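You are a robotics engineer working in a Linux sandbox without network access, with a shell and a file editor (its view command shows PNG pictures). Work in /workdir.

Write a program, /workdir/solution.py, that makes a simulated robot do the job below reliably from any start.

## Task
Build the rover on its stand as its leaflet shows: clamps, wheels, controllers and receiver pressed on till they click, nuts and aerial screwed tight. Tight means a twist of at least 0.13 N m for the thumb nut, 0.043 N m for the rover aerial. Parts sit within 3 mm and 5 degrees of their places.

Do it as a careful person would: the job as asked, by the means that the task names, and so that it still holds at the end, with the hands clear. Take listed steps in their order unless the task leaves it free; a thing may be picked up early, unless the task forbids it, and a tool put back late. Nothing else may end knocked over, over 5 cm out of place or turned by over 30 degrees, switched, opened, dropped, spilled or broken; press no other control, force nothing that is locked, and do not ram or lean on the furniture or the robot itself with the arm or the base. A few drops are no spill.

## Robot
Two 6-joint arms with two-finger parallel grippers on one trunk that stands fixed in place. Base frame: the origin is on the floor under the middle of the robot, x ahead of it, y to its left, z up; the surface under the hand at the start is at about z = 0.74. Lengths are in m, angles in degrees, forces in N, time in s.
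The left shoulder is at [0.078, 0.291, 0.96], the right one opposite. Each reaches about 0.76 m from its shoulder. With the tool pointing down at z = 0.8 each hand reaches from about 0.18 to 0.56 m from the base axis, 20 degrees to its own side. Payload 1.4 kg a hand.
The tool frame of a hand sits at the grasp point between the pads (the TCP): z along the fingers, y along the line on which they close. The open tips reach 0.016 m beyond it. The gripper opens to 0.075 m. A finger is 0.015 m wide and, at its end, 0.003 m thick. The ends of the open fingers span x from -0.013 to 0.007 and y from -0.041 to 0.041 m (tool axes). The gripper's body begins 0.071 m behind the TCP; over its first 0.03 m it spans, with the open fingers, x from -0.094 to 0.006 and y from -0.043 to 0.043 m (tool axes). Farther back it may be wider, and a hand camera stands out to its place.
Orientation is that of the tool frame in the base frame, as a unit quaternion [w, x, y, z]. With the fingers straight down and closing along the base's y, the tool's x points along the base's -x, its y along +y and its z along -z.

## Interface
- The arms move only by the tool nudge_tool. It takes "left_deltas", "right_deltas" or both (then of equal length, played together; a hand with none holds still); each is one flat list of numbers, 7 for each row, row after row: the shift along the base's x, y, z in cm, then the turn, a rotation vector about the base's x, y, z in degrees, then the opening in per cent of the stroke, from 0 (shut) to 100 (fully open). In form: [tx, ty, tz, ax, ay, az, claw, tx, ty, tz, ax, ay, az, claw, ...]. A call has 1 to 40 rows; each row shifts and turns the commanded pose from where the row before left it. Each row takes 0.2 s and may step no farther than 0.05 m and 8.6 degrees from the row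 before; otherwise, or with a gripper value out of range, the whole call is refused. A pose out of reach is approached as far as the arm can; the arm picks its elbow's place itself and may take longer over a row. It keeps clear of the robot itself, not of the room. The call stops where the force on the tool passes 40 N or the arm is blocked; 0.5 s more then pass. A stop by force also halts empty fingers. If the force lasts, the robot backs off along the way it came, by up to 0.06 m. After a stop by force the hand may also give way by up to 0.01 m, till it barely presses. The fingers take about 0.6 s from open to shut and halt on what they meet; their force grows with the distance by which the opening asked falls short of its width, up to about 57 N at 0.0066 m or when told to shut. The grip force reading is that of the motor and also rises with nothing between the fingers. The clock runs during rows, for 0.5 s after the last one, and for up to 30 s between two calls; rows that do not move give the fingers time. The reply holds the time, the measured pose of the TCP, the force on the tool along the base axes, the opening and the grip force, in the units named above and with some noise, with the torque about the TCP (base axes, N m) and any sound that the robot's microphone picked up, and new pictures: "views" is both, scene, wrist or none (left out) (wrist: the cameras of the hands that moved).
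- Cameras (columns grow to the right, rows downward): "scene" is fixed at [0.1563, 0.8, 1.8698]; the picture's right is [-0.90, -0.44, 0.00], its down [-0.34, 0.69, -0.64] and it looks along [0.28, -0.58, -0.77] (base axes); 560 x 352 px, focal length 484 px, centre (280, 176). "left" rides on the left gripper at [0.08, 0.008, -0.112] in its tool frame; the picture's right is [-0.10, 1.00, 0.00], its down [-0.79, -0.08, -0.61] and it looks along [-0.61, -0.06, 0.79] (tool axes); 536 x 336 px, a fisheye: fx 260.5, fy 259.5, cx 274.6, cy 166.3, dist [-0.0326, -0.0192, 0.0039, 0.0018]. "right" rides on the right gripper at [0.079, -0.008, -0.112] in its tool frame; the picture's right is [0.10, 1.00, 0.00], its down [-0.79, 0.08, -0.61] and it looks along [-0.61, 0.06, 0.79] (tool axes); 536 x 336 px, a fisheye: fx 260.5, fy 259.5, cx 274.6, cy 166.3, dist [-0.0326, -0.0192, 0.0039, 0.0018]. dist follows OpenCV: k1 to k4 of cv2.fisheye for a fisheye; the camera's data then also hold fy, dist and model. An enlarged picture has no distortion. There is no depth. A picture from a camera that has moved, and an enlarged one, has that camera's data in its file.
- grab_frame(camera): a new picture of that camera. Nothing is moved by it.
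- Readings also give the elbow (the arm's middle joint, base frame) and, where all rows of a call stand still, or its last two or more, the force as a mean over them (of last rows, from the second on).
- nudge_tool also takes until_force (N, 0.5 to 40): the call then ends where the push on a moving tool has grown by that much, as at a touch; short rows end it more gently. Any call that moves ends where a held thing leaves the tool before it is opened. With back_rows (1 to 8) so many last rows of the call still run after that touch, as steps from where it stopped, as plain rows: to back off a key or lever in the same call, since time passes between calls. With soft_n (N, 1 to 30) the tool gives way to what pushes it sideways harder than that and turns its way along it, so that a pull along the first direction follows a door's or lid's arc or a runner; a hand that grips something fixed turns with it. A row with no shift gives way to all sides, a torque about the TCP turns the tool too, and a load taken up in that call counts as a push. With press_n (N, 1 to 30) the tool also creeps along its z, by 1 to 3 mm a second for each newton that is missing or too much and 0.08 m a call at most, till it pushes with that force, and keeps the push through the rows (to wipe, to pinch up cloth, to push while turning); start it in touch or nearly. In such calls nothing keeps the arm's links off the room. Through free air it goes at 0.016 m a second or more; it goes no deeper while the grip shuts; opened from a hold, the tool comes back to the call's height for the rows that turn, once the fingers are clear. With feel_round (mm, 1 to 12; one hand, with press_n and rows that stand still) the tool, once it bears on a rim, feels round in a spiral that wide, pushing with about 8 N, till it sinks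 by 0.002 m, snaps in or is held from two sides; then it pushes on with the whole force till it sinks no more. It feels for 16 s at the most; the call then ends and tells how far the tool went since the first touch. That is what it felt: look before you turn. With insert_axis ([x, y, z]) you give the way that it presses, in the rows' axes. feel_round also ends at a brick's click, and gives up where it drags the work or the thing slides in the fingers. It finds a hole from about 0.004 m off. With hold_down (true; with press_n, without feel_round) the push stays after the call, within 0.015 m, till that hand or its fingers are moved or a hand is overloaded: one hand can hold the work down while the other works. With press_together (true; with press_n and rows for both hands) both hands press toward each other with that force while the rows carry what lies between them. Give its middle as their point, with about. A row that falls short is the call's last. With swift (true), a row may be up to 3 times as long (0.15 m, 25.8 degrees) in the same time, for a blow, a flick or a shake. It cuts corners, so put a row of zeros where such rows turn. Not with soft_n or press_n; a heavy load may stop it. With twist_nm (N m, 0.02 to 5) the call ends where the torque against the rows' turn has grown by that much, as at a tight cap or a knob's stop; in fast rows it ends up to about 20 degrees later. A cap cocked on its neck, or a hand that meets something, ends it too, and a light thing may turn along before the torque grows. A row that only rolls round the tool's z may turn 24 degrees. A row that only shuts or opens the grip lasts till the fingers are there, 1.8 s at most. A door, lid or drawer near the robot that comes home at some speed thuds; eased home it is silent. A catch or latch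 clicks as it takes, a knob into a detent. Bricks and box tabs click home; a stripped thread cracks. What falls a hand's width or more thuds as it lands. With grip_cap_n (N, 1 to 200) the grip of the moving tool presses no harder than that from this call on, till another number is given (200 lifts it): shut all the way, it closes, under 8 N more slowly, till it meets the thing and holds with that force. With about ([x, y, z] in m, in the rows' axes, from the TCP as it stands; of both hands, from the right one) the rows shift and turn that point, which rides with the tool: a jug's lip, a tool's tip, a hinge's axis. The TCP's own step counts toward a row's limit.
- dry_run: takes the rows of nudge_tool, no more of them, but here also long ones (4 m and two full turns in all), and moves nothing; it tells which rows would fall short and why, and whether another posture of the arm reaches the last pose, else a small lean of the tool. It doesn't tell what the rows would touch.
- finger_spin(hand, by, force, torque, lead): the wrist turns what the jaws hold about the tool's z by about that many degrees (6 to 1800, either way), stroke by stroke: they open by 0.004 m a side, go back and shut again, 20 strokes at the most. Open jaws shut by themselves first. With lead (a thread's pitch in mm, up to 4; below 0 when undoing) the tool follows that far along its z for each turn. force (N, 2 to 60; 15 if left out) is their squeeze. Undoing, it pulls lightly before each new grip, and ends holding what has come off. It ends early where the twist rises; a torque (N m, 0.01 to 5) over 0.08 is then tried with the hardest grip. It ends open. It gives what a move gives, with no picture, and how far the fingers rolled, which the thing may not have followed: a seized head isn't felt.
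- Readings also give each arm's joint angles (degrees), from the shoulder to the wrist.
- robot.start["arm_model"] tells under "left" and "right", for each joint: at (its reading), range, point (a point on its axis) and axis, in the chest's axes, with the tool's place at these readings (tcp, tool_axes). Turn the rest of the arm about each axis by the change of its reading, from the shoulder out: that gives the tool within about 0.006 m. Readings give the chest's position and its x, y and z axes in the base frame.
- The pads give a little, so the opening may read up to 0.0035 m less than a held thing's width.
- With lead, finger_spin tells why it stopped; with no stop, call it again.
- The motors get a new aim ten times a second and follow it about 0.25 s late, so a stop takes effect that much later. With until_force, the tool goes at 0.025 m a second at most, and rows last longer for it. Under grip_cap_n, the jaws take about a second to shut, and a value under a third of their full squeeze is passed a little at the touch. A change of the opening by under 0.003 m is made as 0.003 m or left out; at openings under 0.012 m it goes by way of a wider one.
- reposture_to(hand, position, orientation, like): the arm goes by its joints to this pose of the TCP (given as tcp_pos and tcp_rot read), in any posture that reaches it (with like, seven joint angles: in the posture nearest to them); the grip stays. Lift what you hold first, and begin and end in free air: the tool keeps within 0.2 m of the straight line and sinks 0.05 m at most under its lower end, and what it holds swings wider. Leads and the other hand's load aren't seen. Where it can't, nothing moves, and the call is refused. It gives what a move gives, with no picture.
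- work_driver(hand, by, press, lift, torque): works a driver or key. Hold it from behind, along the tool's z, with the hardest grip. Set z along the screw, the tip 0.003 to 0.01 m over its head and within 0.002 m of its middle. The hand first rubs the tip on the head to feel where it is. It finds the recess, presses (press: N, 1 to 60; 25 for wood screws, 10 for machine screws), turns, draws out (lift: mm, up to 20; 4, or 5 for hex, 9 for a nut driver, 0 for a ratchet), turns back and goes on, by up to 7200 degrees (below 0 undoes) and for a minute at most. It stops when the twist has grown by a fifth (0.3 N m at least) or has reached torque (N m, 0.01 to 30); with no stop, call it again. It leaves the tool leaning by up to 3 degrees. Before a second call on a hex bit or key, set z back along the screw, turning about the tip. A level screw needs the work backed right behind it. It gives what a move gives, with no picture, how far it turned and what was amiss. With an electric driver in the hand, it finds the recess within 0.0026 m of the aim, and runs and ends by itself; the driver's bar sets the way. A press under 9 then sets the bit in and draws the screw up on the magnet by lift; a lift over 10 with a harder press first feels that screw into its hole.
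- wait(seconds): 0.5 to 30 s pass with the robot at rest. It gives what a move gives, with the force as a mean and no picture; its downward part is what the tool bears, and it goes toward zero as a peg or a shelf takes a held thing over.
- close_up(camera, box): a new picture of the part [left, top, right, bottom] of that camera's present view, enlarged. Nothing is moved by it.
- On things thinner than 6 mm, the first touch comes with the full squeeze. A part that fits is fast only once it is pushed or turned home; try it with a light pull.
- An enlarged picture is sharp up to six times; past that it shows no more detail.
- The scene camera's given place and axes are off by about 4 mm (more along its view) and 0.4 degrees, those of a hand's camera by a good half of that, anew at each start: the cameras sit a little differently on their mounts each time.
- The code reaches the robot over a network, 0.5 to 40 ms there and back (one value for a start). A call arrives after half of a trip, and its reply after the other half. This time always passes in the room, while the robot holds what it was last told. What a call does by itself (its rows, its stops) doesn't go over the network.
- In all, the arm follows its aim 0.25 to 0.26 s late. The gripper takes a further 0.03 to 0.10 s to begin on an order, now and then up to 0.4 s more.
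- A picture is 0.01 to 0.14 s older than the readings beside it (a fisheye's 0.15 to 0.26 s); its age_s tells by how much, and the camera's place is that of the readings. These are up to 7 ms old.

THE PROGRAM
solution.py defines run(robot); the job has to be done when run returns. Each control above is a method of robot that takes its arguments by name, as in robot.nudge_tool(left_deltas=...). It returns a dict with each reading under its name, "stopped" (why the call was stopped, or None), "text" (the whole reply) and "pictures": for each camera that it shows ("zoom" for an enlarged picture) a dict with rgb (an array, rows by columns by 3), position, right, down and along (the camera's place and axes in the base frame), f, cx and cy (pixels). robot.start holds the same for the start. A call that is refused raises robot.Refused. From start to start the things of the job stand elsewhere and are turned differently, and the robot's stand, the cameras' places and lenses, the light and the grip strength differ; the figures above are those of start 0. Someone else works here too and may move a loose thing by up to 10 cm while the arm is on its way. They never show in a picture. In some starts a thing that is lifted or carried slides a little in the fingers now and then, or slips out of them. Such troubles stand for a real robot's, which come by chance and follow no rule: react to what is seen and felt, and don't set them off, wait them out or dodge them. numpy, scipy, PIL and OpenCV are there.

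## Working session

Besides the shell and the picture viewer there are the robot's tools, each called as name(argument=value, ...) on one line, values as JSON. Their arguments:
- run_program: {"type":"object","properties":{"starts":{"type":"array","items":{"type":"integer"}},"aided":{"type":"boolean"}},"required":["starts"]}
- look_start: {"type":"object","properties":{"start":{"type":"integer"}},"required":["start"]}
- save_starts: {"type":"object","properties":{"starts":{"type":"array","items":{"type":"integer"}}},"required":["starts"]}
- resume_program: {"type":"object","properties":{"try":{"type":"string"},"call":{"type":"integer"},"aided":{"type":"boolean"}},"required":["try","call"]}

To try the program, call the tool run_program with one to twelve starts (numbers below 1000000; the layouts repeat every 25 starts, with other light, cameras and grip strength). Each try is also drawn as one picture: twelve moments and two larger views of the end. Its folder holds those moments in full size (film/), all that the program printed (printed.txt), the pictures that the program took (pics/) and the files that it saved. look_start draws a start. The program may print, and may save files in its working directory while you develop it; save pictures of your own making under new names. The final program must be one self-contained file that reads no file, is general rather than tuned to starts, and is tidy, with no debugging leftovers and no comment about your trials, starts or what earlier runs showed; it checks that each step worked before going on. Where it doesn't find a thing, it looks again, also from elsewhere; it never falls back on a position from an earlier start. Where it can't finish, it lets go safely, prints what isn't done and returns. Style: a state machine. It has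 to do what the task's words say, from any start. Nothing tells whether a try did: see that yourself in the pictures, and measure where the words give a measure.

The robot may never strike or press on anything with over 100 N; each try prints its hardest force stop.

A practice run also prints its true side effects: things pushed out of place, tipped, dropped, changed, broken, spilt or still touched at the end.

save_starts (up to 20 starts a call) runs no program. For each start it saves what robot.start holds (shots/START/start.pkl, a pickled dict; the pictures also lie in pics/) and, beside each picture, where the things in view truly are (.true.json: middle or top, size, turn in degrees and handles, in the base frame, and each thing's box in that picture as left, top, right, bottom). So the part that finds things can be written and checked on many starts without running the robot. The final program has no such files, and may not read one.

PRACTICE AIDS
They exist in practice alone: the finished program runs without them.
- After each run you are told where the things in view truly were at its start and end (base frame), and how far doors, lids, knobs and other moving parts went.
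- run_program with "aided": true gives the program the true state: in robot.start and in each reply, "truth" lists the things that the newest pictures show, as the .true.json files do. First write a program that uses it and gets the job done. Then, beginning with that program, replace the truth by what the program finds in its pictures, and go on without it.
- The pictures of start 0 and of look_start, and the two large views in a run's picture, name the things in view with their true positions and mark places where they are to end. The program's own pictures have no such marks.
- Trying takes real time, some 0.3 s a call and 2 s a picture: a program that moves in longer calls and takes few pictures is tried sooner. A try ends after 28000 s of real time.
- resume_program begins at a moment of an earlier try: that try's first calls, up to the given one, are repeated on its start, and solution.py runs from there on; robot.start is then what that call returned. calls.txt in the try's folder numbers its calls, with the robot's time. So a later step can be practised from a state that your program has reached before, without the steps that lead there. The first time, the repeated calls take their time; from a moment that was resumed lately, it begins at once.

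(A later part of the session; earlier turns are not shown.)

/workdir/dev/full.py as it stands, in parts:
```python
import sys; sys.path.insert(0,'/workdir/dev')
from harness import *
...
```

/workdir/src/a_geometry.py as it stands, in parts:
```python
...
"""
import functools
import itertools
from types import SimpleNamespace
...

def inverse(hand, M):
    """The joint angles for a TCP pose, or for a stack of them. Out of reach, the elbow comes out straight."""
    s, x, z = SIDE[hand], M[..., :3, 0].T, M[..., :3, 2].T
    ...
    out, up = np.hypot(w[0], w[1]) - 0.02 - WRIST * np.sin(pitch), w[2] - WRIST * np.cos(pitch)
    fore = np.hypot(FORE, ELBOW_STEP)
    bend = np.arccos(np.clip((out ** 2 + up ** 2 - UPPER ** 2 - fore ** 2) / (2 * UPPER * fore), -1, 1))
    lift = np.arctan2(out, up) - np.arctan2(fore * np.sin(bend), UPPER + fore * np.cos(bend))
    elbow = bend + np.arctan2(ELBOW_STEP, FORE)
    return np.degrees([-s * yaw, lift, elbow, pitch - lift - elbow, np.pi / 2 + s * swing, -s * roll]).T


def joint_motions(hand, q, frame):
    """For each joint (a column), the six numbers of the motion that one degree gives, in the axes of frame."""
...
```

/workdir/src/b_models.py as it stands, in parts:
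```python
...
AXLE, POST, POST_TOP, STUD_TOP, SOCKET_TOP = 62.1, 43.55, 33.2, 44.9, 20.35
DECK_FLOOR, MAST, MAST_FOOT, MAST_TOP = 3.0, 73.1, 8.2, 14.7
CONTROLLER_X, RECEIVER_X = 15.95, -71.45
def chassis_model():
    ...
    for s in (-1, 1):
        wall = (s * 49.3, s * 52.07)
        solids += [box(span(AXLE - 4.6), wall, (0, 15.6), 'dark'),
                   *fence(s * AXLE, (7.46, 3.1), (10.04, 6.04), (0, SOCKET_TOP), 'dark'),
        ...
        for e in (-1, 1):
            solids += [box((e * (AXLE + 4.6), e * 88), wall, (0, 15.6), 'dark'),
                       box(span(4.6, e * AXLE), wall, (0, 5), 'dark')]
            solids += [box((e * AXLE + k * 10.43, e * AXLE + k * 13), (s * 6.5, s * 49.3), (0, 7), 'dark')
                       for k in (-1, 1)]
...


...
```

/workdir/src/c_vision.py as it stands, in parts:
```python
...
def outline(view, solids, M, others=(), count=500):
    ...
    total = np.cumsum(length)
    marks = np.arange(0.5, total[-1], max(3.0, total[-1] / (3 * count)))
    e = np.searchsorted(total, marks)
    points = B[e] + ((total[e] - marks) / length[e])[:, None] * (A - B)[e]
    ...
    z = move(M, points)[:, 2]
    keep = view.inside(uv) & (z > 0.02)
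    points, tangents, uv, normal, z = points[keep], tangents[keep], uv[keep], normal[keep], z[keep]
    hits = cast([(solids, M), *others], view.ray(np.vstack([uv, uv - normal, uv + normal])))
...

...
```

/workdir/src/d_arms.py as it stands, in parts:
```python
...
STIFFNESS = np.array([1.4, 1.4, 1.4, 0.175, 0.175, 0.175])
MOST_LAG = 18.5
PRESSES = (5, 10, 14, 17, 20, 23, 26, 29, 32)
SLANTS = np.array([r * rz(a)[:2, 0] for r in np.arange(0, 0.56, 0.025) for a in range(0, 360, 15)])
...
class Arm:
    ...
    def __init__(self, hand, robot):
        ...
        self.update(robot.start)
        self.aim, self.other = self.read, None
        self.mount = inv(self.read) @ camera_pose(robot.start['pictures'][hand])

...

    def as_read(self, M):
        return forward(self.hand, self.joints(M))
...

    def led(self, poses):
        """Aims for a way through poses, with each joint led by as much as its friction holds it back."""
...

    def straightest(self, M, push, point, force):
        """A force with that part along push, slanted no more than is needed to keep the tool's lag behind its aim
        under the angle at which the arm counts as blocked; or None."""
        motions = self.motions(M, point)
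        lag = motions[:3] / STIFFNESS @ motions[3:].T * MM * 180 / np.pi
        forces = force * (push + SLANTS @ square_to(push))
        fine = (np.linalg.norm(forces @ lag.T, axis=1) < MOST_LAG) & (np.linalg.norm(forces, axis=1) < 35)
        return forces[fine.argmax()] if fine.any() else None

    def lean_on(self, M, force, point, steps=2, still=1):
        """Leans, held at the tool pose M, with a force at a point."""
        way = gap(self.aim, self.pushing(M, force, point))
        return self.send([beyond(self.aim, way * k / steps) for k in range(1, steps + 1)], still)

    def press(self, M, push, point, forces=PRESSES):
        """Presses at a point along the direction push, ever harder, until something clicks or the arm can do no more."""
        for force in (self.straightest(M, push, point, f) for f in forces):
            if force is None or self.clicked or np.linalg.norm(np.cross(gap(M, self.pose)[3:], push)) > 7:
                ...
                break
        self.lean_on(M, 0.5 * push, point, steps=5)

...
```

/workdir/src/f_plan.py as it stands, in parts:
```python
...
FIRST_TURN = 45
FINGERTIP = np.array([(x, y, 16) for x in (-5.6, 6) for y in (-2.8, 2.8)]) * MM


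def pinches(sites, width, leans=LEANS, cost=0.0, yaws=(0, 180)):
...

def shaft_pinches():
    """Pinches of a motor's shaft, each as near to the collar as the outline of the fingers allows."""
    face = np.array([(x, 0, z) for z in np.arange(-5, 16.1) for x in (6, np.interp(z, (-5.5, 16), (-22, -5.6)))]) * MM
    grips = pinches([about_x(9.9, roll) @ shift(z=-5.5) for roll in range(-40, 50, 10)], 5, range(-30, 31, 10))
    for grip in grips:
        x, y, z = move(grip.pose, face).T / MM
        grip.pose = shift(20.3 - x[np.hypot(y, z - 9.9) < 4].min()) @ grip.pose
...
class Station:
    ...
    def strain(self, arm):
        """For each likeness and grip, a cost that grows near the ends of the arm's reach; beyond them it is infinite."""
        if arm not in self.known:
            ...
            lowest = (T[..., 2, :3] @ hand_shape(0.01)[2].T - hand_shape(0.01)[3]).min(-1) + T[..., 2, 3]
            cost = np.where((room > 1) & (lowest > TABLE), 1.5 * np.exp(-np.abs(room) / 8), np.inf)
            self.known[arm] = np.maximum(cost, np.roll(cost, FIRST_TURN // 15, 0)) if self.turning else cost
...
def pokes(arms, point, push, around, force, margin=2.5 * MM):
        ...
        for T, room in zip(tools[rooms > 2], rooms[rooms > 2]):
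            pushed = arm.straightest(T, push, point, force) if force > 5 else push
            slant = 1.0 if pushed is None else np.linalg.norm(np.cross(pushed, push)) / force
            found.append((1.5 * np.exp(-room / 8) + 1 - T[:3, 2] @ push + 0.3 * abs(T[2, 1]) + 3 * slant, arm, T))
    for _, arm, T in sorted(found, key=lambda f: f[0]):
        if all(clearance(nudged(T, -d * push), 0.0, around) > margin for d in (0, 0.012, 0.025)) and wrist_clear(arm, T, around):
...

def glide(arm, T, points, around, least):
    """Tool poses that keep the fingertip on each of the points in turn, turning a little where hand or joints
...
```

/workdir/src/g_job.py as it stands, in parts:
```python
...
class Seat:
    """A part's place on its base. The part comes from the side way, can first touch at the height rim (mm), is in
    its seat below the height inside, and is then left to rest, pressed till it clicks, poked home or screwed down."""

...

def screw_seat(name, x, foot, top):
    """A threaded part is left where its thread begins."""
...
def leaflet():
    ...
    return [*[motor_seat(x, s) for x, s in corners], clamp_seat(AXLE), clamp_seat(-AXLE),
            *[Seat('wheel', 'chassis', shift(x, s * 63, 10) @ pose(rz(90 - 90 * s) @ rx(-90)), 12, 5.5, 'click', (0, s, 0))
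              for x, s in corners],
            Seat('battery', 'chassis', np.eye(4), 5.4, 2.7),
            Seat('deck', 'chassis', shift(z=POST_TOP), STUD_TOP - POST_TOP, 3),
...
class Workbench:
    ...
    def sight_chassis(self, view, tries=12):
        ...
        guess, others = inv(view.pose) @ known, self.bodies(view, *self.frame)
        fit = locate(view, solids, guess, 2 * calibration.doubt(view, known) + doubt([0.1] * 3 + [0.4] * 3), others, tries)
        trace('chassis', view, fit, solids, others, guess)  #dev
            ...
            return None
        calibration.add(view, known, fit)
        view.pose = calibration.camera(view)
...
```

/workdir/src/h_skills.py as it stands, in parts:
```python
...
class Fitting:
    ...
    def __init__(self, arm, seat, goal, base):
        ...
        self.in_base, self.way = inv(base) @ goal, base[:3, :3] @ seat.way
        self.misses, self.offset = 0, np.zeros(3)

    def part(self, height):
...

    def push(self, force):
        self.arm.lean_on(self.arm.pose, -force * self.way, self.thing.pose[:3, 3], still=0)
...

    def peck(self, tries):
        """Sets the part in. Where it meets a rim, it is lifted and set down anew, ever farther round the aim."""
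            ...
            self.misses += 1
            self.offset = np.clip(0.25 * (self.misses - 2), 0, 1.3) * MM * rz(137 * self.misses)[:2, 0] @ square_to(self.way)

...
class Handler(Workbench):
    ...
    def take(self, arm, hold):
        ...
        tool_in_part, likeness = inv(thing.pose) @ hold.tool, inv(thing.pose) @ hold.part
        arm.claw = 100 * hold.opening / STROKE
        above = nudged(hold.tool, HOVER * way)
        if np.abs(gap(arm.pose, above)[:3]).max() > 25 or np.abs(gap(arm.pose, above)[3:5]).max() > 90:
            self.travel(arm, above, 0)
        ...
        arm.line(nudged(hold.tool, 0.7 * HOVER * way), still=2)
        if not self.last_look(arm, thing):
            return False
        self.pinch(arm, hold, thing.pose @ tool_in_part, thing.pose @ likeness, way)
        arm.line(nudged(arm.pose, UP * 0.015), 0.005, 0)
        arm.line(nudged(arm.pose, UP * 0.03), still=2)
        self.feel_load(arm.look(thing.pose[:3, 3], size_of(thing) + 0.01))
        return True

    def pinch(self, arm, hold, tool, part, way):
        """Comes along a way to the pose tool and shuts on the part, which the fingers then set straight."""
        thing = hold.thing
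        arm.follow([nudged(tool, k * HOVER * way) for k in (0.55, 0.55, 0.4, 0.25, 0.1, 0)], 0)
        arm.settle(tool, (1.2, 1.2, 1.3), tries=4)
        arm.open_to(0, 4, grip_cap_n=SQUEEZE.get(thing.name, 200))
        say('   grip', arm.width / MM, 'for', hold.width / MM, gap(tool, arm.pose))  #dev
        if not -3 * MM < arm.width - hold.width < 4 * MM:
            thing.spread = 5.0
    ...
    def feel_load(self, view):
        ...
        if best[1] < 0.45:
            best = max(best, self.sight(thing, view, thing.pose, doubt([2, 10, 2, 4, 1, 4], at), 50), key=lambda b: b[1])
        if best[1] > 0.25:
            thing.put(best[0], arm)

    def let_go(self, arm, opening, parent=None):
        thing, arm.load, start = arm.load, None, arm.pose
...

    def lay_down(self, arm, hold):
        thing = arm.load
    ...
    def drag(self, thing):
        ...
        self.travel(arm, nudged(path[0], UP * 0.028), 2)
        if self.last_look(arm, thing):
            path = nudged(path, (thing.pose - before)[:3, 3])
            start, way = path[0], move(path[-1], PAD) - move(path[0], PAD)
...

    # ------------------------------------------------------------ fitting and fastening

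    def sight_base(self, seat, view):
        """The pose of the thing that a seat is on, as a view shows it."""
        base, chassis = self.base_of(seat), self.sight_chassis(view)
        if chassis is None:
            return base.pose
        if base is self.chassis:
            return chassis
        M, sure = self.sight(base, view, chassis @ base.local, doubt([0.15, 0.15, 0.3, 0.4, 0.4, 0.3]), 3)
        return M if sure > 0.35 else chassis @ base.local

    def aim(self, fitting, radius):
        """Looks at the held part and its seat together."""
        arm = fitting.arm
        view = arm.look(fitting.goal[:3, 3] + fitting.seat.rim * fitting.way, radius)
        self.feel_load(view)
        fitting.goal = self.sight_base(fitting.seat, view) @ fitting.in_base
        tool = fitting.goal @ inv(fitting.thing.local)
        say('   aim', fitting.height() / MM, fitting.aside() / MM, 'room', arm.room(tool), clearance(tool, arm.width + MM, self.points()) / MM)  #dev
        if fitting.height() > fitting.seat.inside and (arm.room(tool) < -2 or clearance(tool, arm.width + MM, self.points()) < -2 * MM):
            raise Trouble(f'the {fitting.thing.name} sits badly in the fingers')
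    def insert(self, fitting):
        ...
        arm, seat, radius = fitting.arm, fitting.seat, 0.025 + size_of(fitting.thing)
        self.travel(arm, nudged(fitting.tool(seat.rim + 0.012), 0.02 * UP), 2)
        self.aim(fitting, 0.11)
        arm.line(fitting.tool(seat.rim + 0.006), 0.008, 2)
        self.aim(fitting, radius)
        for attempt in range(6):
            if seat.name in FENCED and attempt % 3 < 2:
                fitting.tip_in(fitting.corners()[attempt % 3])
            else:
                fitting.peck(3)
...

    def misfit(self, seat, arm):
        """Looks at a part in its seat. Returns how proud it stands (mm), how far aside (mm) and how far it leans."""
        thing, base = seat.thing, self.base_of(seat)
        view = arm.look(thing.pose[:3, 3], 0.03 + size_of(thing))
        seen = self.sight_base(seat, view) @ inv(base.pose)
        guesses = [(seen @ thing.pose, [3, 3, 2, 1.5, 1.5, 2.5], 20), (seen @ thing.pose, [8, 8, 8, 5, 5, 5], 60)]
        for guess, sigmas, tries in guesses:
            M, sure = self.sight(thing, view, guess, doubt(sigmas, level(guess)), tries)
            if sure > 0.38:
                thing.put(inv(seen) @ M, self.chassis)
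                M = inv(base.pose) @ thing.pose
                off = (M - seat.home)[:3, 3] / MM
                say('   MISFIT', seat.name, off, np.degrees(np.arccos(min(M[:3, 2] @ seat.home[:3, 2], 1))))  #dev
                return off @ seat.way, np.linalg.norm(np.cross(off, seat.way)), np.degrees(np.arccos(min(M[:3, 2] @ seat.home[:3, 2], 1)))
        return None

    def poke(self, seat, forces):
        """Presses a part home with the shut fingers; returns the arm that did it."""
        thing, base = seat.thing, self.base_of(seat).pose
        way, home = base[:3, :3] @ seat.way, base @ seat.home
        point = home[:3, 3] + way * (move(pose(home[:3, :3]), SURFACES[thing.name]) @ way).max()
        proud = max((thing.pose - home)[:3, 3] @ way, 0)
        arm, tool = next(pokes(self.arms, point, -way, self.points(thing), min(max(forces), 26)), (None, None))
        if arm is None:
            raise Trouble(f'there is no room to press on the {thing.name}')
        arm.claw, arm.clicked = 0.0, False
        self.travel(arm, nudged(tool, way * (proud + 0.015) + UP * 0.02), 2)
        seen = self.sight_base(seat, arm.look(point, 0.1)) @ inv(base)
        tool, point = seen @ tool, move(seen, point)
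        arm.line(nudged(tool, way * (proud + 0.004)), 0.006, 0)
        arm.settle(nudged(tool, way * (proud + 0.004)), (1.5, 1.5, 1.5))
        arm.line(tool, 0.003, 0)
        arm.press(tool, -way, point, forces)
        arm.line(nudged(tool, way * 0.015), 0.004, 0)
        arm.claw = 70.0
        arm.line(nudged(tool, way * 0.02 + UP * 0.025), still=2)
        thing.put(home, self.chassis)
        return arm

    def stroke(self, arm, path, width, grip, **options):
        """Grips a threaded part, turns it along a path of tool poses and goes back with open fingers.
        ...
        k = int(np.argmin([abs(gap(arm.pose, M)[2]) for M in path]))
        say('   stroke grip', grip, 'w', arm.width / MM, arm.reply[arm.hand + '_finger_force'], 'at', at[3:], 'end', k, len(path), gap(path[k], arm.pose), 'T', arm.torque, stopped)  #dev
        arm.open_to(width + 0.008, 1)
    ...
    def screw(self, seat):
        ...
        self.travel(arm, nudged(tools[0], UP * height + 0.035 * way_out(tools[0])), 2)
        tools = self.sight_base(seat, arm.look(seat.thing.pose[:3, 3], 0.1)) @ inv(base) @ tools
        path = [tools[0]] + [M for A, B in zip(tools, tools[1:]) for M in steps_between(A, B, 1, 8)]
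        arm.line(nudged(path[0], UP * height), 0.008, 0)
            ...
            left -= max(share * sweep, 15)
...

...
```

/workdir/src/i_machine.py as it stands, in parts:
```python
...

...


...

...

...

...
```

```bash
cd /workdir; cp -r src /tmp/src_020; cat > /tmp/e1.py <<'EOF'
import sys; sys.path.insert(0,'/workdir/dev')
from ed import edit
edit('a_geometry.py',
 ('''def inverse(hand, M):
    """The joint angles for a TCP pose, or for a stack of them. Out of reach, the elbow comes out straight."""''',
  '''def inverse(hand, M, least_elbow=0.0):
    """The joint angles for a TCP pose, or for a stack of them. Out of reach, the elbow comes out as straight as it may."""'''),
 ('''    fore = np.hypot(FORE, ELBOW_STEP)
    bend = np.arccos(np.clip((out ** 2 + up ** 2 - UPPER ** 2 - fore ** 2) / (2 * UPPER * fore), -1, 1))
''','''    fore, kink = np.hypot(FORE, ELBOW_STEP), np.arctan2(ELBOW_STEP, FORE)
    bend = np.arccos(np.clip((out ** 2 + up ** 2 - UPPER ** 2 - fore ** 2) / (2 * UPPER * fore), -1, 1))
    bend = np.maximum(bend, np.radians(least_elbow) - kink)
'''),
 ("    elbow = bend + np.arctan2(ELBOW_STEP, FORE)\n","    elbow = bend + kink\n"),
 ('''def joint_motions(''','''def reachable(hand, M):
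    """The pose nearest to M that the joints' ranges allow; the tool's direction is given up before its place."""
    P = M
    for _ in range(6):
        P = forward(hand, np.clip(inverse(hand, pose(P[:3, :3], M[:3, 3]), LOW[2]), LOW, HIGH))
        if np.abs(P - M)[:3, 3].max() < 0.1 * MM:
            break
    return P


def joint_motions('''))
edit('c_vision.py',
 ("    marks = np.arange(0.5, total[-1], max(3.0, total[-1] / (3 * count)))\n","    marks = np.arange(0.5, total[-1], max(3.0, total[-1] / (12 * count)))\n"),
 ("    keep = view.inside(uv) & (z > 0.02)\n    points, tangents, uv,","    keep = np.nonzero(view.inside(uv) & (z > 0.02))[0]\n    keep = keep[np.linspace(0, len(keep) - 1, min(len(keep), 3 * count)).astype(int)]\n    points, tangents, uv,"))
edit('d_arms.py',
 ("MOST_LAG = 18.5\n","MOST_TURN_LAG, MOST_DEPTH_LAG, MOST_FORCE, FLEX = 20, 70, 35, 0.09\nELBOW_ROOM = 30\n"),
 ("        self.aim, self.other = self.read, None\n","        self.aim, self.adrift, self.other, self.tried = self.read, False, None, []\n"),
 (("    def as_read(self, M):","    def led(self, poses):"),'''    def room(self, M, elbow=ELBOW_ROOM):
        """How many degrees the joints keep from their ends at a pose, or at a stack of poses; below 0 is out of reach."""
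        q = self.joints(M)
        return np.minimum(np.minimum(q - LOW, HIGH - q).min(-1), q[..., 2] + min(self.calibration.x[2], 0) - elbow)

    def strain(self, T, room):
        """The cost of tool poses: it grows near the ends of the arm's reach, and near poses that this step has tried."""
        apart = [((T - M)[..., :3, :] / (0.3, 0.3, 0.3, 0.015)) ** 2 for M in self.tried]
        return 1.5 * np.exp(-np.abs(room) / 8) + sum(2 * np.exp(-d.sum((-1, -2))) for d in apart)

    def restate_aim(self):
        """Gives the robot the aim outright: a call that ends early leaves it with one that the readings do not show."""
        x, y, z, w = Rotation.from_matrix(self.aim[:3, :3]).as_quat().tolist()
        self.adrift = False
        with contextlib.suppress(self.robot.Refused):
            self.update(self.robot.reposture_to(hand=self.hand, position=self.aim[:3, 3].tolist(), orientation=[w, x, y, z],
                                                like=np.insert(inverse(self.hand, self.aim), 2, 0).tolist()))

    def send(self, aims, still=0, **options):
        """Plays aims as rows, then stands still; returns why the call ended early, if it did."""
        if self.adrift:
            self.restate_aim()
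        rows = []
        for M in aims:
            for way in steps_between(self.aim, M, 0.048, 8.4):
                for step in steps_between(self.aim, reachable(self.hand, way), 0.049, 8.5):
                    x = gap(self.aim, step)
                    rows.append([*(x[3:] / 10), *x[:3], self.claw])
                    self.aim = step
        rows += [[0, 0, 0, 0, 0, 0, self.claw]] * still
        for i in range(0, len(rows), 40):
            deltas = {self.hand + '_deltas': [float(v) for row in rows[i:i + 40] for v in row]}
            reply = self.robot.nudge_tool(**deltas, **options)
            self.update(reply)
            self.clicked |= any(word in str(reply.get('heard')) for word in ('snap', 'click'))
            stopped = reply['stopped'] or ('out of reach' in reply['text'] or self.q[2] < 12) and 'fell short'
            if stopped:
                self.aim, self.adrift, self.other.adrift = reachable(self.hand, self.read), True, True
                return stopped
        return None

'''),
 (("    def straightest(","    def lean_on("),'''    def straightest(self, M, push, point, force):
        """A force with that part along push, slanted no more than is needed to keep the tool's lag behind its aim
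        under that at which the arm counts as blocked; and the share by which it still goes beyond such limits."""
        motions = self.motions(M, point)
        forces = force * (push + SLANTS @ square_to(push))
        sizes, bends = np.linalg.norm(forces, axis=1), forces @ motions[3:] * MM * 180 / np.pi / STIFFNESS
        lags, q = bends @ motions.T, self.joints(M) + bends
        depths = np.maximum(lags[:, 3:] @ push, (lags[:, 3:] * forces).sum(1) / sizes)
        shares = np.max([np.linalg.norm(lags[:, :3], axis=1) / MOST_TURN_LAG, depths / MOST_DEPTH_LAG, sizes / MOST_FORCE,
                         1 + np.maximum(LOW - q, q - HIGH).max(1).clip(0) / 10], axis=0)
        return forces[shares.argmin()], shares.min() - 1

'''),
 (("        for force in (self.straightest(M, push, point, f)","        self.lean_on(M, 0.5 * push"),'''        start = self.pushing(M, np.zeros(3), point)
        for force, excess in (self.straightest(M, push, point, f) for f in forces):
            slip = np.cross((gap(M, self.pose) - FLEX * gap(start, self.aim))[3:], push)
            if self.clicked or excess > 0.3 or np.linalg.norm(slip) > 7 or self.lean_on(M, force, point):
                break
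            say('     press', force, excess, gap(M, self.pose), self.force)  #dev
'''))
edit('a_geometry.py',("import functools\n","import contextlib\nimport functools\n"))
edit('f_plan.py',
 ('''        """For each likeness and grip, a cost that grows near the ends of the arm's reach; beyond them it is infinite."""''',
  '''        """For each likeness and grip, the arm's strain; where it cannot get there, it is infinite."""'''),
 ("1.5 * np.exp(-np.abs(room) / 8), np.inf)","arm.strain(T, room), np.inf)"),
 (("            pushed = arm.straightest(T, push, point, force) if","    for _, arm, T in sorted(found"),'''            pushed, excess = arm.straightest(T, push, point, force) if force > 5 else (push, 0)
            slant = np.linalg.norm(np.cross(pushed, push)) / force
            found.append((arm.strain(T, room) + 1 - T[:3, 2] @ push + 0.3 * abs(T[2, 1]) + 3 * slant + 8 * excess, arm, T))
'''),
 ('''def shaft_pinches():
    """Pinches of a motor's shaft, each as near to the collar as the outline of the fingers allows."""
    face = np.array([(x, 0, z) for z in np.arange(-5, 16.1) for x in (6, np.interp(z, (-5.5, 16), (-22, -5.6)))]) * MM
''','''def shaft_pinches():
    """Pinches of a motor's shaft, each as near to the collar as the outline of the fingers allows."""
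'''),
 ("move(grip.pose, face).T / MM","move(grip.pose, FINGER_FACE).T / MM"),
 ("FINGERTIP = np.array([(x, y, 16) for x in (-5.6, 6) for y in (-2.8, 2.8)]) * MM\n",
  '''FINGERTIP = np.array([(x, y, 16) for x in (-5.6, 6) for y in (-2.8, 2.8)]) * MM
FINGER_FACE = np.array([(x, 0, z) for z in np.arange(-5, 16.1) for x in np.linspace(6, np.interp(z, (-5.5, 16), (-22, -5.6)), 7)]) * MM
'''),
 ('''def glide(''','''def vice(hub, yaw, lean, tilt, aside):
    """A grip with one finger on the inside of the chassis's wall, that far aside from a wheel's axis, and the other on
    the wheel, whose outer face is at hub. Returns the tool's pose on the chassis, the width, and how far off the axis it presses."""
    side, R = np.sign(hub[1]), tool_axes(yaw, lean, tilt)
    outward, face = side * R[:, 1], FINGER_FACE @ R.T
    place = np.array([hub[0] + aside, 0, 9 * MM]) - (face[-4, 0], 0, face[:, 2].min())
    place[1] = side * (WALL_INSIDE * MM - (side * face[face[:, 2] + place[2] < WALL_TOP * MM, 1]).max())
    widths = (hub[1] - place[1] - face[:, 1]) / outward[1]
    off_axis = np.linalg.norm((place + face + widths[:, None] * outward - hub)[:, ::2], axis=1)
    width = widths[off_axis < max(24 * MM, off_axis.min() + MM)].max()
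    return pose(R, place + outward * width / 2), width, off_axis[np.abs(widths - width) < 0.2 * MM].min()


def vices(arms, base, hub, around):
    """The arms, tool poses and openings with which the fingers can squeeze a wheel home against the wall, best first."""
    found = []
    for yaw, lean, tilt, aside in itertools.product((-24, -18, -12, 12, 18, 24), range(-20, 51, 10), (-3, 0, 3, 6), range(15, 31, 3)):
        side = np.sign(hub[1])
        T, width, off_axis = vice(hub, yaw, lean, side * tilt, side * np.sign(yaw) * aside * MM)
        for arm in arms:
            room = arm.room(np.array([base @ T, nudged(base @ T, HOVER * way_out(base @ T))])).min()
            if room > 1 and off_axis < 14 * MM:
                found.append((arm.strain(base @ T, room) + off_axis / (4 * MM) + abs(yaw) / 40, arm, base @ T, width + 5 * MM))
    around = around[np.linalg.norm(around - move(base, hub), axis=1) < 0.3]
    for _, arm, T, opening in sorted(found, key=lambda f: f[0]):
        if all(clearance(nudged(T, d * way_out(T)), opening, around) > 1.2 * MM for d in (0, 0.01, 0.025)) and wrist_clear(arm, T, around):
            yield arm, T, opening


def glide('''))
edit('b_models.py',
 ("DECK_FLOOR, MAST,","WALL_INSIDE, WALL_TOP = 49.3, 15.6\nDECK_FLOOR, MAST,"),
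 ("        wall = (s * 49.3, s * 52.07)\n        solids += [box(span(AXLE - 4.6), wall, (0, 15.6), 'dark'),","        wall = (s * WALL_INSIDE, s * 52.07)\n        solids += [box(span(AXLE - 4.6), wall, (0, WALL_TOP), 'dark'),"),
 ("e * 88), wall, (0, 15.6), 'dark')","e * 88), wall, (0, WALL_TOP), 'dark')"),
 ("(s * 6.5, s * 49.3)","(s * 6.5, s * WALL_INSIDE)"))
edit('g_job.py',
 ('''its seat below the height inside, and is then left to rest, pressed till it clicks, poked home or screwed down."""''',
  '''its seat below the height inside, and is then left to rest, pressed till it clicks, poked or squeezed home, or
    screwed down."""'''),
 ('''def screw_seat(''','''def wheel_seat(x, side):
    """A wheel is slid onto its shaft with a finger behind it, for which there is room only a little short of home."""
    home = shift(x, side * 63, 10) @ pose(rz(90 - 90 * side) @ rx(-90))
    return Seat('wheel', 'chassis', home, 10, 3.5, 'squeeze', (0, side, 0), [shift(y=2 * side) @ home])


def screw_seat('''),
 (("            *[Seat('wheel', 'chassis', shift(x, s * 63","            Seat('battery'"),"            *[wheel_seat(x, s) for x, s in corners],\n"),
 (("        fit = locate(view, solids, guess, 2 * calibration.doubt","        calibration.add(view, known, fit)"),'''        covariance = 2 * calibration.doubt(view, known)
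        fit = locate(view, solids, guess, covariance + doubt([0.1] * 3 + [0.4] * 3), others, tries)
        if fit.found < 0.6:
            fit = max(fit, locate(view, solids, guess, covariance + doubt([0.7] * 3 + [3] * 3), others, 60), key=Fit.merit)
        trace('chassis', view, fit, solids, others, guess)  #dev
        if fit.found < 0.45:
            return None
'''))
edit('h_skills.py',
 ("        self.misses, self.offset = 0, np.zeros(3)\n","        self.misses, self.offset, self.sighted = 0, np.zeros(3), False\n"),
 (("    def push(self, force):","    def peck(self"),'''    def push(self, force, inward=0.0):
        """Pushes the part toward its seat, and back along its own axis."""
        self.arm.lean_on(self.arm.pose, -force * self.way - inward * self.goal[:3, 2], self.thing.pose[:3, 3], still=0)

    def advance(self):
        """Moves the part in until it is home or stuck. A motor that rests on the wall is slid off it."""
        while self.height() > MM:
            target = max(self.height() - 7 * MM, -2.5 * MM)
            self.arm.follow([self.tool(h) for h in np.linspace(self.height(), target, 5)[1:]], 0)
            say('     advance', self.height() / MM, self.aside() / MM)  #dev
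            on_wall = self.seat.name == 'motor' and abs(self.height() / MM - WALL_TOP) < 2.7
            for force in ((0.7, 2.5), (2.5, 1.5)) if on_wall else ((3,),):
                if self.height() > target + 3.5 * MM:
                    self.push(*force)
                    say('     pushed ', force, self.height() / MM, self.aside() / MM)  #dev
            if self.height() > target + 3.5 * MM:
                return

'''),
 ("np.clip(0.25 * (self.misses - 2), 0, 1.3)","np.clip(0.3 * (self.misses - 2), 0, 2.5)"),
 ('''            best = max(best, self.sight(thing, view, thing.pose, doubt([2, 10, 2, 4, 1, 4], at), 50), key=lambda b: b[1])
        if best[1] > 0.25:
''','''            wide = self.sight(thing, view, thing.pose, doubt([2, 10, 2, 4, 1, 4], at), 50)
            best = wide if wide[1] > max(best[1] + 0.06, 0.36) else best
        if best[1] > 0.28:
'''),
 (("        if self.last_look(arm, thing):\n            path","    # ------------------------------------------------------------ fitting and"),'''        self.last_look(arm, thing)
        path = nudged(path, (thing.pose - before)[:3, 3])
        start, ahead = path[0], move(path[-1], PAD) - move(path[0], PAD)
        above, ahead = nudged(start, UP * (4 if force else 11) * MM), ahead / np.linalg.norm(ahead)
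        arm.tried.append(start)
        arm.line(above, 0.008, 0)
        arm.settle(above, (1.5, 1.5, 2))
        arm.line(start, 0.003, 0)
        arm.lean_on(start, -force * UP, move(start, PAD), still=0)
        arm.send([arm.pushing(M, max(force, 0.7) * (0.7 * ahead - UP), move(M, PAD)) for M in path[1:]], 1)
        say('   dragged', force, gap(path[-1], arm.pose), gap(start, path[-1])[3:])  #dev
        thing.put(nudged(thing.pose, (move(arm.pose, PAD) - move(start, PAD)) * (1, 1, 0)))
        arm.lean_on(arm.pose, np.zeros(3), move(arm.pose, PAD), still=0)
        arm.line(nudged(arm.pose, UP * 0.03 - 0.005 * ahead), 0.006)

'''),
 (("    def sight_base(self","    def aim(self"),'''    def sight_base(self, seat, view):
        """The pose of the thing that a seat is on, as a view shows it, or None."""
        base, chassis = self.base_of(seat), self.sight_chassis(view)
        if chassis is None or base is self.chassis:
            return chassis
        M, sure = self.sight(base, view, chassis @ base.local, doubt([0.15, 0.15, 0.3, 0.4, 0.4, 0.3]), 3)
        return M if sure > 0.35 else chassis @ base.local

    def correction(self, seat, arm):
        """The motion from where a seat is taken to be to where the arm's camera shows it."""
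        base = self.base_of(seat).pose
        seen = self.sight_base(seat, arm.look((base @ seat.home)[:3, 3], 0.1))
        return np.eye(4) if seen is None else seen @ inv(base)

'''),
 (("        fitting.goal = self.sight_base(fitting.seat, view)","        tool = fitting.goal"),'''        base = self.sight_base(fitting.seat, view)
        if base is not None:
            fitting.goal, fitting.sighted = base @ fitting.in_base, True
'''),
 ("(arm.room(tool) < -2 or clearance","(arm.room(tool, LOW[2]) < -4 or clearance"),
 ("        self.aim(fitting, radius)\n        for attempt in range(6):\n","""        self.aim(fitting, radius)
        if not fitting.sighted:
            raise Trouble(f'the seat of the {seat.name} cannot be seen')
        for attempt in range(6):
"""),
 (("    def misfit(self","    def poke(self"),'''    def misfit(self, seat, arm):
        """Looks at a part in its seat. Returns how proud it stands (mm), how far aside (mm) and how far it leans; or None.
        One view tells distance poorly, so the part is first looked for on the line along which it went in."""
        thing, base = seat.thing, self.base_of(seat)
        view = arm.look(thing.pose[:3, 3], 0.03 + size_of(thing))
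        seen = self.sight_base(seat, view)
        if seen is None:
            return None
        guess = seen @ inv(base.pose) @ thing.pose
        home = min(seen @ seat.home @ likenesses(thing.name), key=lambda M: np.abs(M - guess).sum())
        in_line = nudged(home, seen[:3, :3] @ seat.way * max((inv(seen) @ guess - seat.home)[:3, 3] @ seat.way, 0) / 2)
        M, sure = self.sight(thing, view, in_line, doubt([1, 1, 1, *(0.6 + 3 * np.abs(seat.way))], level(in_line)), 12)
        for sigmas, tries in (([3, 3, 2, 1.5, 1.5, 2.5], 20), ([8, 8, 8, 5, 5, 5], 60)):
            if sure < 0.6:
                other = self.sight(thing, view, guess, doubt(sigmas, level(guess)), tries)
                M, sure = other if other[1] > sure + 0.08 else (M, sure)
        if sure < 0.35:
            return None
        M = inv(seen) @ M
        thing.put(base.pose @ M, self.chassis)
        off, lean = (M - seat.home)[:3, 3] / MM, np.degrees(np.arccos(min(M[:3, 2] @ seat.home[:3, 2], 1)))
        say('   MISFIT', seat.name, off, lean, sure)  #dev
        return off @ seat.way, np.linalg.norm(np.cross(off, seat.way)), lean

    def squeeze(self, seat):
        """Presses a wheel home by shutting the fingers on it and the wall behind it; returns the arm that did it."""
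        thing, base = seat.thing, self.chassis.pose
        proud = np.clip((inv(base) @ thing.pose - seat.home)[:3, 3] @ seat.way, MM, seat.rim)
        thing.put(base @ nudged(seat.home, proud * seat.way), self.chassis)
        hub = seat.home[:3, 3] + (proud + 10 * MM) * seat.way
        arm, tool, opening = next(vices(self.arms, base, hub, self.points()), (None,) * 3)
        if arm is None:
            return self.poke(seat, PRESSES)
        arm.tried.append(tool)
        arm.claw, arm.clicked = 100 * (opening + 4 * MM) / STROKE, False
        self.travel(arm, nudged(tool, HOVER * way_out(tool)), 2)
        tool = self.correction(seat, arm) @ tool
        arm.follow([nudged(tool, d * MM * way_out(tool)) for d in (40, 32, 24)], 0)
        arm.claw = 100 * (opening + MM) / STROKE
        arm.follow([nudged(tool, d * MM * way_out(tool)) for d in (18, 14, 10, 5, 0)], 0)
        arm.settle(tool, (1.5, 2.5, 1.5), tries=4)
        say('   vice', gap(tool, arm.pose), opening / MM, arm.width / MM, turn_vector(tool[:3, :3] @ np.diag([-1, 1, -1.0])))  #dev
        arm.open_to(0, 6, grip_cap_n=200)
        say('   squeezed', gap(tool, arm.pose), arm.width / MM, arm.clicked)  #dev
        self.draw_back(arm, opening + MM)
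        return arm

'''),
 ("        arm.claw, arm.clicked = 0.0, False\n","        arm.tried.append(tool)\n        arm.claw, arm.clicked = 0.0, False\n"),
 ("        seen = self.sight_base(seat, arm.look(point, 0.1)) @ inv(base)\n","        seen = self.correction(seat, arm)\n"),
 ("        tools = self.sight_base(seat, arm.look(seat.thing.pose[:3, 3], 0.1)) @ inv(base) @ tools\n","        tools = self.correction(seat, arm) @ tools\n"),
 (("    def let_go(self","    def lay_down("),'''    def draw_back(self, arm, opening):
        """Eases off, opens the fingers and takes them away."""
        start = arm.pose
        arm.line(start, still=0)
        arm.open_to(opening, 2)
        arm.follow([nudged(start, d * MM * way_out(start)) for d in (3, 7, 12, 20, 32, 45)], 2)

    def let_go(self, arm, opening, parent=None):
        arm.load.put(arm.load.pose, parent)
        arm.load = None
        self.draw_back(arm, opening)

'''),
 ("arm.reply[arm.hand + '_finger_force'], ",""),
 ("; self.spy(seat, arm)  #dev","  #dev"),
 (("\n    def spy(self",None),""),
 ("        arm.claw = 100 * hold.opening / STROKE\n","        arm.claw = 100 * hold.opening / STROKE\n        arm.tried.append(hold.tool)\n"),
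 ("        self.travel(arm, nudged(fitting.tool(seat.rim + 0.012), 0.02 * UP), 2)\n","        arm.tried.append(fitting.tool(0))\n        self.travel(arm, nudged(fitting.tool(seat.rim + 0.012), 0.02 * UP), 2)\n"))
edit('i_machine.py',
 ("MOST_STATES_A_STEP = 60\n","MOST_STATES_A_STEP = 60\nMOST_FASTENINGS = 4\n"),
 ("        self.visits, self.fastenings, self.searches, self.chosen = 0, 0, 0, None\n","        self.visits, self.fastenings, self.searches, self.chosen = 0, 0, 0, None\n        for arm in self.arms:\n            arm.tried = []\n"),
 ("        self.let_go(arm, self.carry.leave.opening, self.chassis)\n","        arm.tried = []\n        self.let_go(arm, self.carry.leave.opening, self.chassis)\n"),
 (("        if not misfit:\n            seat.thing = None","    def do_recover("),'''        if not misfit and not (seat.fast and seat.finish != 'rest'):
            seat.thing = None
            return self.forget(thing)
        proud, aside, lean = misfit or (0, 0, 0)
        spent = self.fastenings == MOST_FASTENINGS
        slack = 1.8 if spent or seat.finish != 'rest' else 1
        if (seat.fast or spent) and abs(proud) < 2.4 * slack and aside < 2.6 * slack and lean < 4.5 * slack:
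            return 'accept'
        if proud < 18 and aside < 10 and not spent:
            return 'fasten'
        if seat.fast and seat.finish != 'rest':
            return 'finish'
        thing.put(thing.pose)
        thing.home, thing.rest, seat.thing, self.chosen, self.fastenings = None, None, None, thing, 0
        return 'plan'

    def do_accept(self):
        seat = self.seat
        if not seat.fast:
            print(f'The {seat.name} is in its place, but it was not felt or heard to go home.')
        seat.thing.put(self.base_of(seat).pose @ seat.home, self.chassis)
        seat.done = True
        self.frame += [seat.thing] if seat.name == 'deck' else []
        return 'choose'

    def do_fasten(self):
        seat = self.seat
        self.fastenings += 1
        if seat.finish == 'screw':
            self.watcher, seat.fast = self.screw(seat)
        elif seat.finish == 'squeeze' and self.fastenings != 3:
            self.watcher = self.squeeze(seat)
        else:
            self.watcher = self.poke(seat, (2, 4) if seat.finish == 'rest' else PRESSES)
        seat.fast |= seat.finish != 'screw' and self.watcher.clicked
        return 'check'

'''))
EOF
python /tmp/e1.py; grep -n "\.reply\|as_read" src/*.py; cat dev/plan.py; ls /tmp/world*.pkl; ls runs/020_start3/ck | tail -8
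```

```text
from harness import *
from i_machine import *
import g_job
builtins.say=lambda *a:None
class Fake:
    def __init__(s,n): s.start=pickle.load(open(f'/workdir/shots/{n}/start.pkl','rb'))
def world(n):
    f=f'/tmp/world{n}.pkl'
    if os.path.exists(f): return pickle.load(open(f,'rb'))
    w=Builder(Fake(n)); w.park=lambda a:None
    rgb,ff,c,P=pickle.load(open(sorted(glob.glob(f'/workdir/runs/*_start{n}/overview.pkl'))[-1],'rb'))
    g_job.overview=lambda r:View(rgb,ff,c,P); builtins.keep=lambda *a:None
    t0=time.time(); w.look_from_above(); print('survey',time.time()-t0,w.missing()); del w.park; w.robot=None
    for a in w.arms: a.robot=None
    pickle.dump(w,open(f,'wb')); return w
def desc(T): return f"lean{np.degrees(np.arccos(-T[2,2])):3.0f} az{heading(T[:,2]):4.0f}"
def frc(a,T,push,pt):
    F=[(f,a.straightest(T,push,pt,f)) for f in PRESSES]; F=[(f,np.linalg.norm(np.cross(v,push))/f) for f,v in F if v is not None]
    return f'{max(f for f,s in F if s<0.01)}/{F[-1][0]}N@{F[-1][1]:.2f}'
def bd(w,t):
    d=best_drag(w.arms,t,w.points(t),w.later_points(t)); print('   force',d and d[2]); return d and (d[0],d[1][0],d[1][-1])
def tidy(w):
    tried=[]
    while 1:
        t0=time.time()
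        parts=[t for t in w.things if t.name in GRIPS and t.rest is not None and t.name!='wheel']
        t=next((t for t in sorted(parts,key=lambda t:stretch(t.pose[:3,3])) if tried.count(t.name)<4 and w.awkward(t)),None)
        if t is None: print(f'tidy done {time.time()-t0:.1f}s'); return
        tried.append(t.name); d=bd(w,t)
        print(f' TIDY {t.name} {np.round(t.pose[:2,3]*1000)} {time.time()-t0:.1f}s',d and f'{d[0].hand[0]} {desc(d[1])} {desc(d[2])} {np.round((d[2]-d[1])[:2,3]*1000)}',flush=True)
        if d: t.put(nudged(t.pose,(d[2]-d[1])[:3,3]))
        else: tried+=[t.name]*4
if __name__=='__main__':
  for n in sys.argv[1:]:
    w=world(int(n)); print('start',n,w.chassis.pose[:2,3]*1000)
    w.seats=leaflet(); tidy(w)
    for p in w.seats[:int(os.environ.get('UPTO',99))]:
        t0=time.time(); line=''; ts=w.loose(p.name)
        if not ts: print(p.name,'missing'); continue
        for k in range(4):
            c=w.route(ts,p)
            if c is None:
                t=ts[0]; d=bd(w,t); line+=f' DRAG{t.pose[:2,3]*1000}'
                if d is None: line+=' NONE'; break
                t.put(nudged(t.pose,(d[2]-d[1])[:3,3])); line+=f' {d[0].hand[0]} {desc(d[1])} {(d[2]-d[1])[:2,3]*1000}'; continue
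            t=c.take.thing; ts=[t]
            line+=f" | {c.arm.hand[0]} w{c.take.width*1000:.0f} {desc(c.take.tool)} > {desc(c.leave.tool)} {'stage' if c.staged else 'fit'} {c.cost:.1f}"
            t.put(c.leave.part); t.home=None; t.rest=KINDS[t.name].rests[0]
            if not c.staged: break
        t.put(w.base_of(p).pose@p.home,w.chassis)
        p.done=True
        if p.name=='deck': w.frame.append(t)
        if p.finish in('poke','click'):
            way=w.chassis.pose[:3,:3]@p.way; pt=t.pose[:3,3]+way*(move(pose(t.pose[:3,:3]),SURFACES[t.name])@way).max()
            k=next(pokes(w.arms,pt,-way,w.points(t),26),None); line+=' poke '+(f'{k[0].hand[0]} {desc(k[1])} {frc(*k,-way,pt)}' if k else 'NONE')
            if c and p.finish=='click': line+=' hand '+frc(c.arm,c.leave.tool,-way,t.pose[:3,3])
        if p.finish=='screw':
            a,T=best_arc(w.arms,Station(p.name,t.pose,w.points(t),UP)); line+=f' arc {a and a.hand[0]} {15*len(T)-15} {len(T) and desc(T[0])}'
        print(f'{p.name:10s}{time.time()-t0:4.1f}s',line,flush=True)
/tmp/world10.pkl
/tmp/world2.pkl
/tmp/world3.pkl
/tmp/world4.pkl
/tmp/world5.pkl
/tmp/world8.pkl
/tmp/world9.pkl
0289_take.pkl
0297_fit.pkl
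0314_check.pkl
0315_fasten.pkl
0328_check.pkl
0329_choose.pkl
0329_finish.pkl
0329_plan.pkl
```

```bash
cd /workdir; python - <<'EOF'
s=open('dev/plan.py').read()
s=s.replace("def world(n):\n","""def world(n):
    cks=sorted(glob.glob(f'/workdir/runs/{os.environ.get("RUN","020")}_start{n}/ck/*_choose.pkl'))
    if cks:
        w=pickle.load(open(cks[0],'rb'))
        for a in w.arms: a.tried=[]; a.adrift=False
        return w
""")
s=s.replace("F=[(f,np.linalg.norm(np.cross(v,push))/f) for f,v in F if v is not None]","F=[(f,np.linalg.norm(np.cross(v,push))/f) for f,(v,e) in F if e<=0] or [(0,0)]")
s=s.replace("max(f for f,s in F if s<0.01)","max([0]+[f for f,s in F if s<0.01])")
s=s.replace("w.seats=leaflet(); tidy(w)","w.seats=leaflet()")
s=s.replace("        if p.finish in('poke','click'):","""        if p.finish=='squeeze':
            t1=time.time(); t.put(w.chassis.pose@nudged(p.home,MM*p.way),w.chassis); hub=p.home[:3,3]+11*MM*p.way
            V=list(itertools.islice(vices(w.arms,w.chassis.pose,hub,w.points()),3))
            for a,T,o in V[:1]:
                L=inv(w.chassis.pose)@T
                line+=f' VICE{len(V)} {a.hand[0]} {desc(T)} yaw{heading(T[:,1])-90:.0f} tilt{np.degrees(T[2,1]):.0f} o{o*1000:.0f} at{np.round((move(L,np.array([0,0,.016]))-hub)*1000)} room{a.room(T):.0f} {time.time()-t1:.1f}s'
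            if not V: line+=' NOVICE'
            t.put(w.chassis.pose@p.home,w.chassis)
        if p.finish in('poke','click','squeeze'):""")
open('dev/plan.py','w').write(s)
EOF
cd dev; nproc; for n in 0 1 2 3 4 5 6 7 8 9; do (timeout 500 python plan.py $n > /tmp/p$n.txt 2>&1 &) ; done; sleep 120; cat /tmp/p0.txt /tmp/p3.txt /tmp/p5.txt
```

```text
2
start 0 [597.81 -64.72]
motor     15.0s  | r w5 lean 22 az  10 > lean 70 az -11 fit 2.0
motor     18.3s  | r w5 lean 28 az -22 > lean 71 az  21 fit 1.5
motor      4.1s  | l w5 lean 32 az -52 > lean 31 az -74 fit 0.4
motor      0.4s  | r w5 lean 20 az  77 > lean 20 az  90 fit 0.1
start 3 [543.85  35.73]
motor     21.9s  | l w5 lean 22 az -61 > lean 22 az -65 fit 0.9
motor     18.6s  | r w5 lean 36 az  31 > lean 36 az  59 fit 1.2
motor      0.4s  | l w5 lean 20 az -93 > lean 20 az -90 fit 0.1
motor      0.3s  | r w5 lean 20 az  82 > lean 20 az  90 fit 0.1
start 5 [ 559.07 -164.67]
motor     21.1s  | r w5 lean 22 az  22 > lean 22 az  27 fit 1.1
motor     13.0s  | r w5 lean 14 az  73 > lean 14 az  45 fit 1.0
motor      6.4s  | l w5 lean 32 az -89 > lean 31 az -73 fit 0.4
motor      1.4s  | r w5 lean 14 az -16 > lean 14 az -45 fit 0.3
```

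```bash
cd /workdir/dev; pkill -f plan.py; sleep 1; for n in 0 3; do (timeout 400 python plan.py $n > /tmp/p$n.txt 2>&1 &) ; done; sleep 100; cat /tmp/p0.txt /tmp/p3.txt
```

```text
start 0 [597.81 -64.72]
motor      3.4s  | r w5 lean 22 az  10 > lean 70 az -11 fit 2.0
motor      4.0s  | r w5 lean 28 az -22 > lean 71 az  21 fit 1.5
motor      0.8s  | l w5 lean 32 az -52 > lean 31 az -74 fit 0.4
motor      0.0s  | r w5 lean 20 az  77 > lean 20 az  90 fit 0.1
clamp     18.0s  | r w8 lean 35 az  12 > lean 35 az  40 stage 1.2 | l w8 lean 35 az  40 > lean 80 az -36 fit 0.8 poke r lean 45 az  45 5/10N@0.28
clamp      2.2s  | l w8 lean 36 az -25 > lean 80 az -36 fit 1.4 poke r lean 20 az   0 14/26N@0.55
wheel      0.9s  | l w20 lean 55 az  -7 > lean 55 az  -0 fit 1.5 VICE3 l lean 50 az -22 yaw-21 tilt-2 o37 at[ -9. -14.   3.] room22 0.6s poke l lean 70 az -60 10/20N@0.50
wheel      1.2s  | r w20 lean 40 az  -0 > lean 40 az  -0 fit 1.1 VICE3 r lean 40 az  22 yaw20 tilt2 o36 at[-10.  13.   2.] room34 0.5s poke r lean 70 az  60 14/17N@0.38
wheel      0.8s  | l w20 lean 30 az  -7 > lean 30 az  -0 fit 0.9 VICE3 l lean 30 az -24 yaw-20 tilt-3 o36 at[-13. -13.   1.] room38 0.4s poke l lean 80 az -75 23/29N@0.33
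wheel      1.2s  | r w20 lean 15 az   1 > lean 15 az  -0 fit 0.7 VICE3 r lean 10 az  -1 yaw-18 tilt3 o36 at[14. 13. -1.] room17 0.6s poke r lean 80 az  75 23/29N@0.35
battery    0.1s  | r w35 lean 34 az  25 > lean 35 az  -0 fit 0.5
deck       0.2s  | r w52 lean 45 az -22 > lean 45 az  -0 fit 2.2
nut        0.5s  | r w20 lean 45 az  74 > lean 45 az  45 fit 0.4 arc r 105 lean 55 az  75
nut        0.5s  | r w20 lean 25 az  74 > lean 25 az  45 fit 0.3 arc r 135 lean 45 az  90
controller 1.6s  | l w20 lean 40 az  -3 > lean 40 az -60 stage 0.9 | r w27 lean 40 az  30 > lean 40 az  -0 fit 0.3 poke r lean 20 az   0 10/14N@0.38 hand 5/14N@0.43
controller 0.9s  | r w20 lean 50 az -42 > lean 50 az  90 fit 2.9 poke r lean 20 az -15 10/20N@0.55 hand 10/14N@0.30
receiver   1.7s  | l w22 lean 30 az   6 > lean 30 az  60 stage 1.4 | r w34 lean 30 az -30 > lean 30 az  -0 fit 0.8 poke r lean 20 az   0 14/23N@0.48 hand 14/26N@0.55
aerial     1.0s  | l w12 lean 15 az   0 > lean 15 az -30 stage 0.5 | r w12 lean 55 az  75 > lean 55 az  45 fit 0.4 arc r 45 lean 50 az  45
start 3 [543.85  35.73]
motor      6.5s  | l w5 lean 22 az -61 > lean 22 az -65 fit 0.9
motor      3.3s  | r w5 lean 36 az  31 > lean 36 az  59 fit 1.2
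motor      0.1s  | l w5 lean 20 az -93 > lean 20 az -90 fit 0.1
motor      0.1s  | r w5 lean 20 az  82 > lean 20 az  90 fit 0.1
clamp     40.1s  | r w8 lean 51 az  83 > lean 50 az  80 stage 3.2 | r w8 lean 35 az  80 > lean 80 az  35 fit 0.9 poke l lean 30 az -60 5/14N@0.48
clamp      1.5s  | l w8 lean 10 az  28 > lean 81 az -10 fit 0.6 poke l lean 20 az -45 14/23N@0.35
wheel      1.2s  | l w20 lean 35 az  23 > lean 35 az  -0 fit 1.0 VICE3 l lean 30 az -24 yaw-20 tilt-3 o36 at[-13. -13.   1.] room30 0.4s poke l lean 65 az -45 10/17N@0.40
wheel      0.9s  | r w20 lean 40 az  -3 > lean 40 az  -0 fit 1.1 VICE3 r lean 40 az  22 yaw20 tilt2 o36 at[-10.  13.   2.] room40 0.4s poke r lean 70 az  60 14/23N@0.48
wheel      0.9s  | l w20 lean 30 az  22 > lean 30 az  -0 fit 0.9 VICE3 l lean 10 az   1 yaw17 tilt-3 o36 at[ 14. -13.  -1.] room34 0.4s poke l lean 70 az -75 26/32N@0.25
wheel      0.8s  | r w20 lean 15 az  -1 > lean 15 az  -0 fit 0.7 VICE3 r lean 10 az  -1 yaw-18 tilt3 o36 at[14. 13. -1.] room21 0.4s poke r lean 70 az  75 26/32N@0.28
battery    1.4s  | r w35 lean 35 az  90 > lean 35 az  -0 fit 1.4
deck       0.2s  | r w52 lean 39 az -64 > lean 40 az  -0 fit 0.7
nut        0.3s  | l w20 lean 39 az -91 > lean 40 az  -0 fit 0.3 arc l 105 lean 55 az  30
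nut        0.3s  | r w20 lean 40 az  -3 > lean 40 az  75 fit 0.3 arc l 150 lean 45 az  45
controller 0.6s  | l w27 lean 35 az  50 > lean 35 az  -0 fit 0.3 poke l lean 30 az -30 10/17N@0.45 hand 10/17N@0.48
controller 0.6s  | r w27 lean 45 az  55 > lean 45 az  -0 fit 0.4 poke l lean 20 az -60 10/20N@0.47 hand 10/17N@0.55
receiver   0.7s  | l w34 lean 15 az -12 > lean 15 az  -0 fit 1.4 poke l lean 20 az -30 17/23N@0.35 hand 17/23N@0.33
aerial     0.5s  | l w12 lean 50 az -41 > lean 50 az  -0 fit 0.4 arc l 75 lean 50 az  15
```

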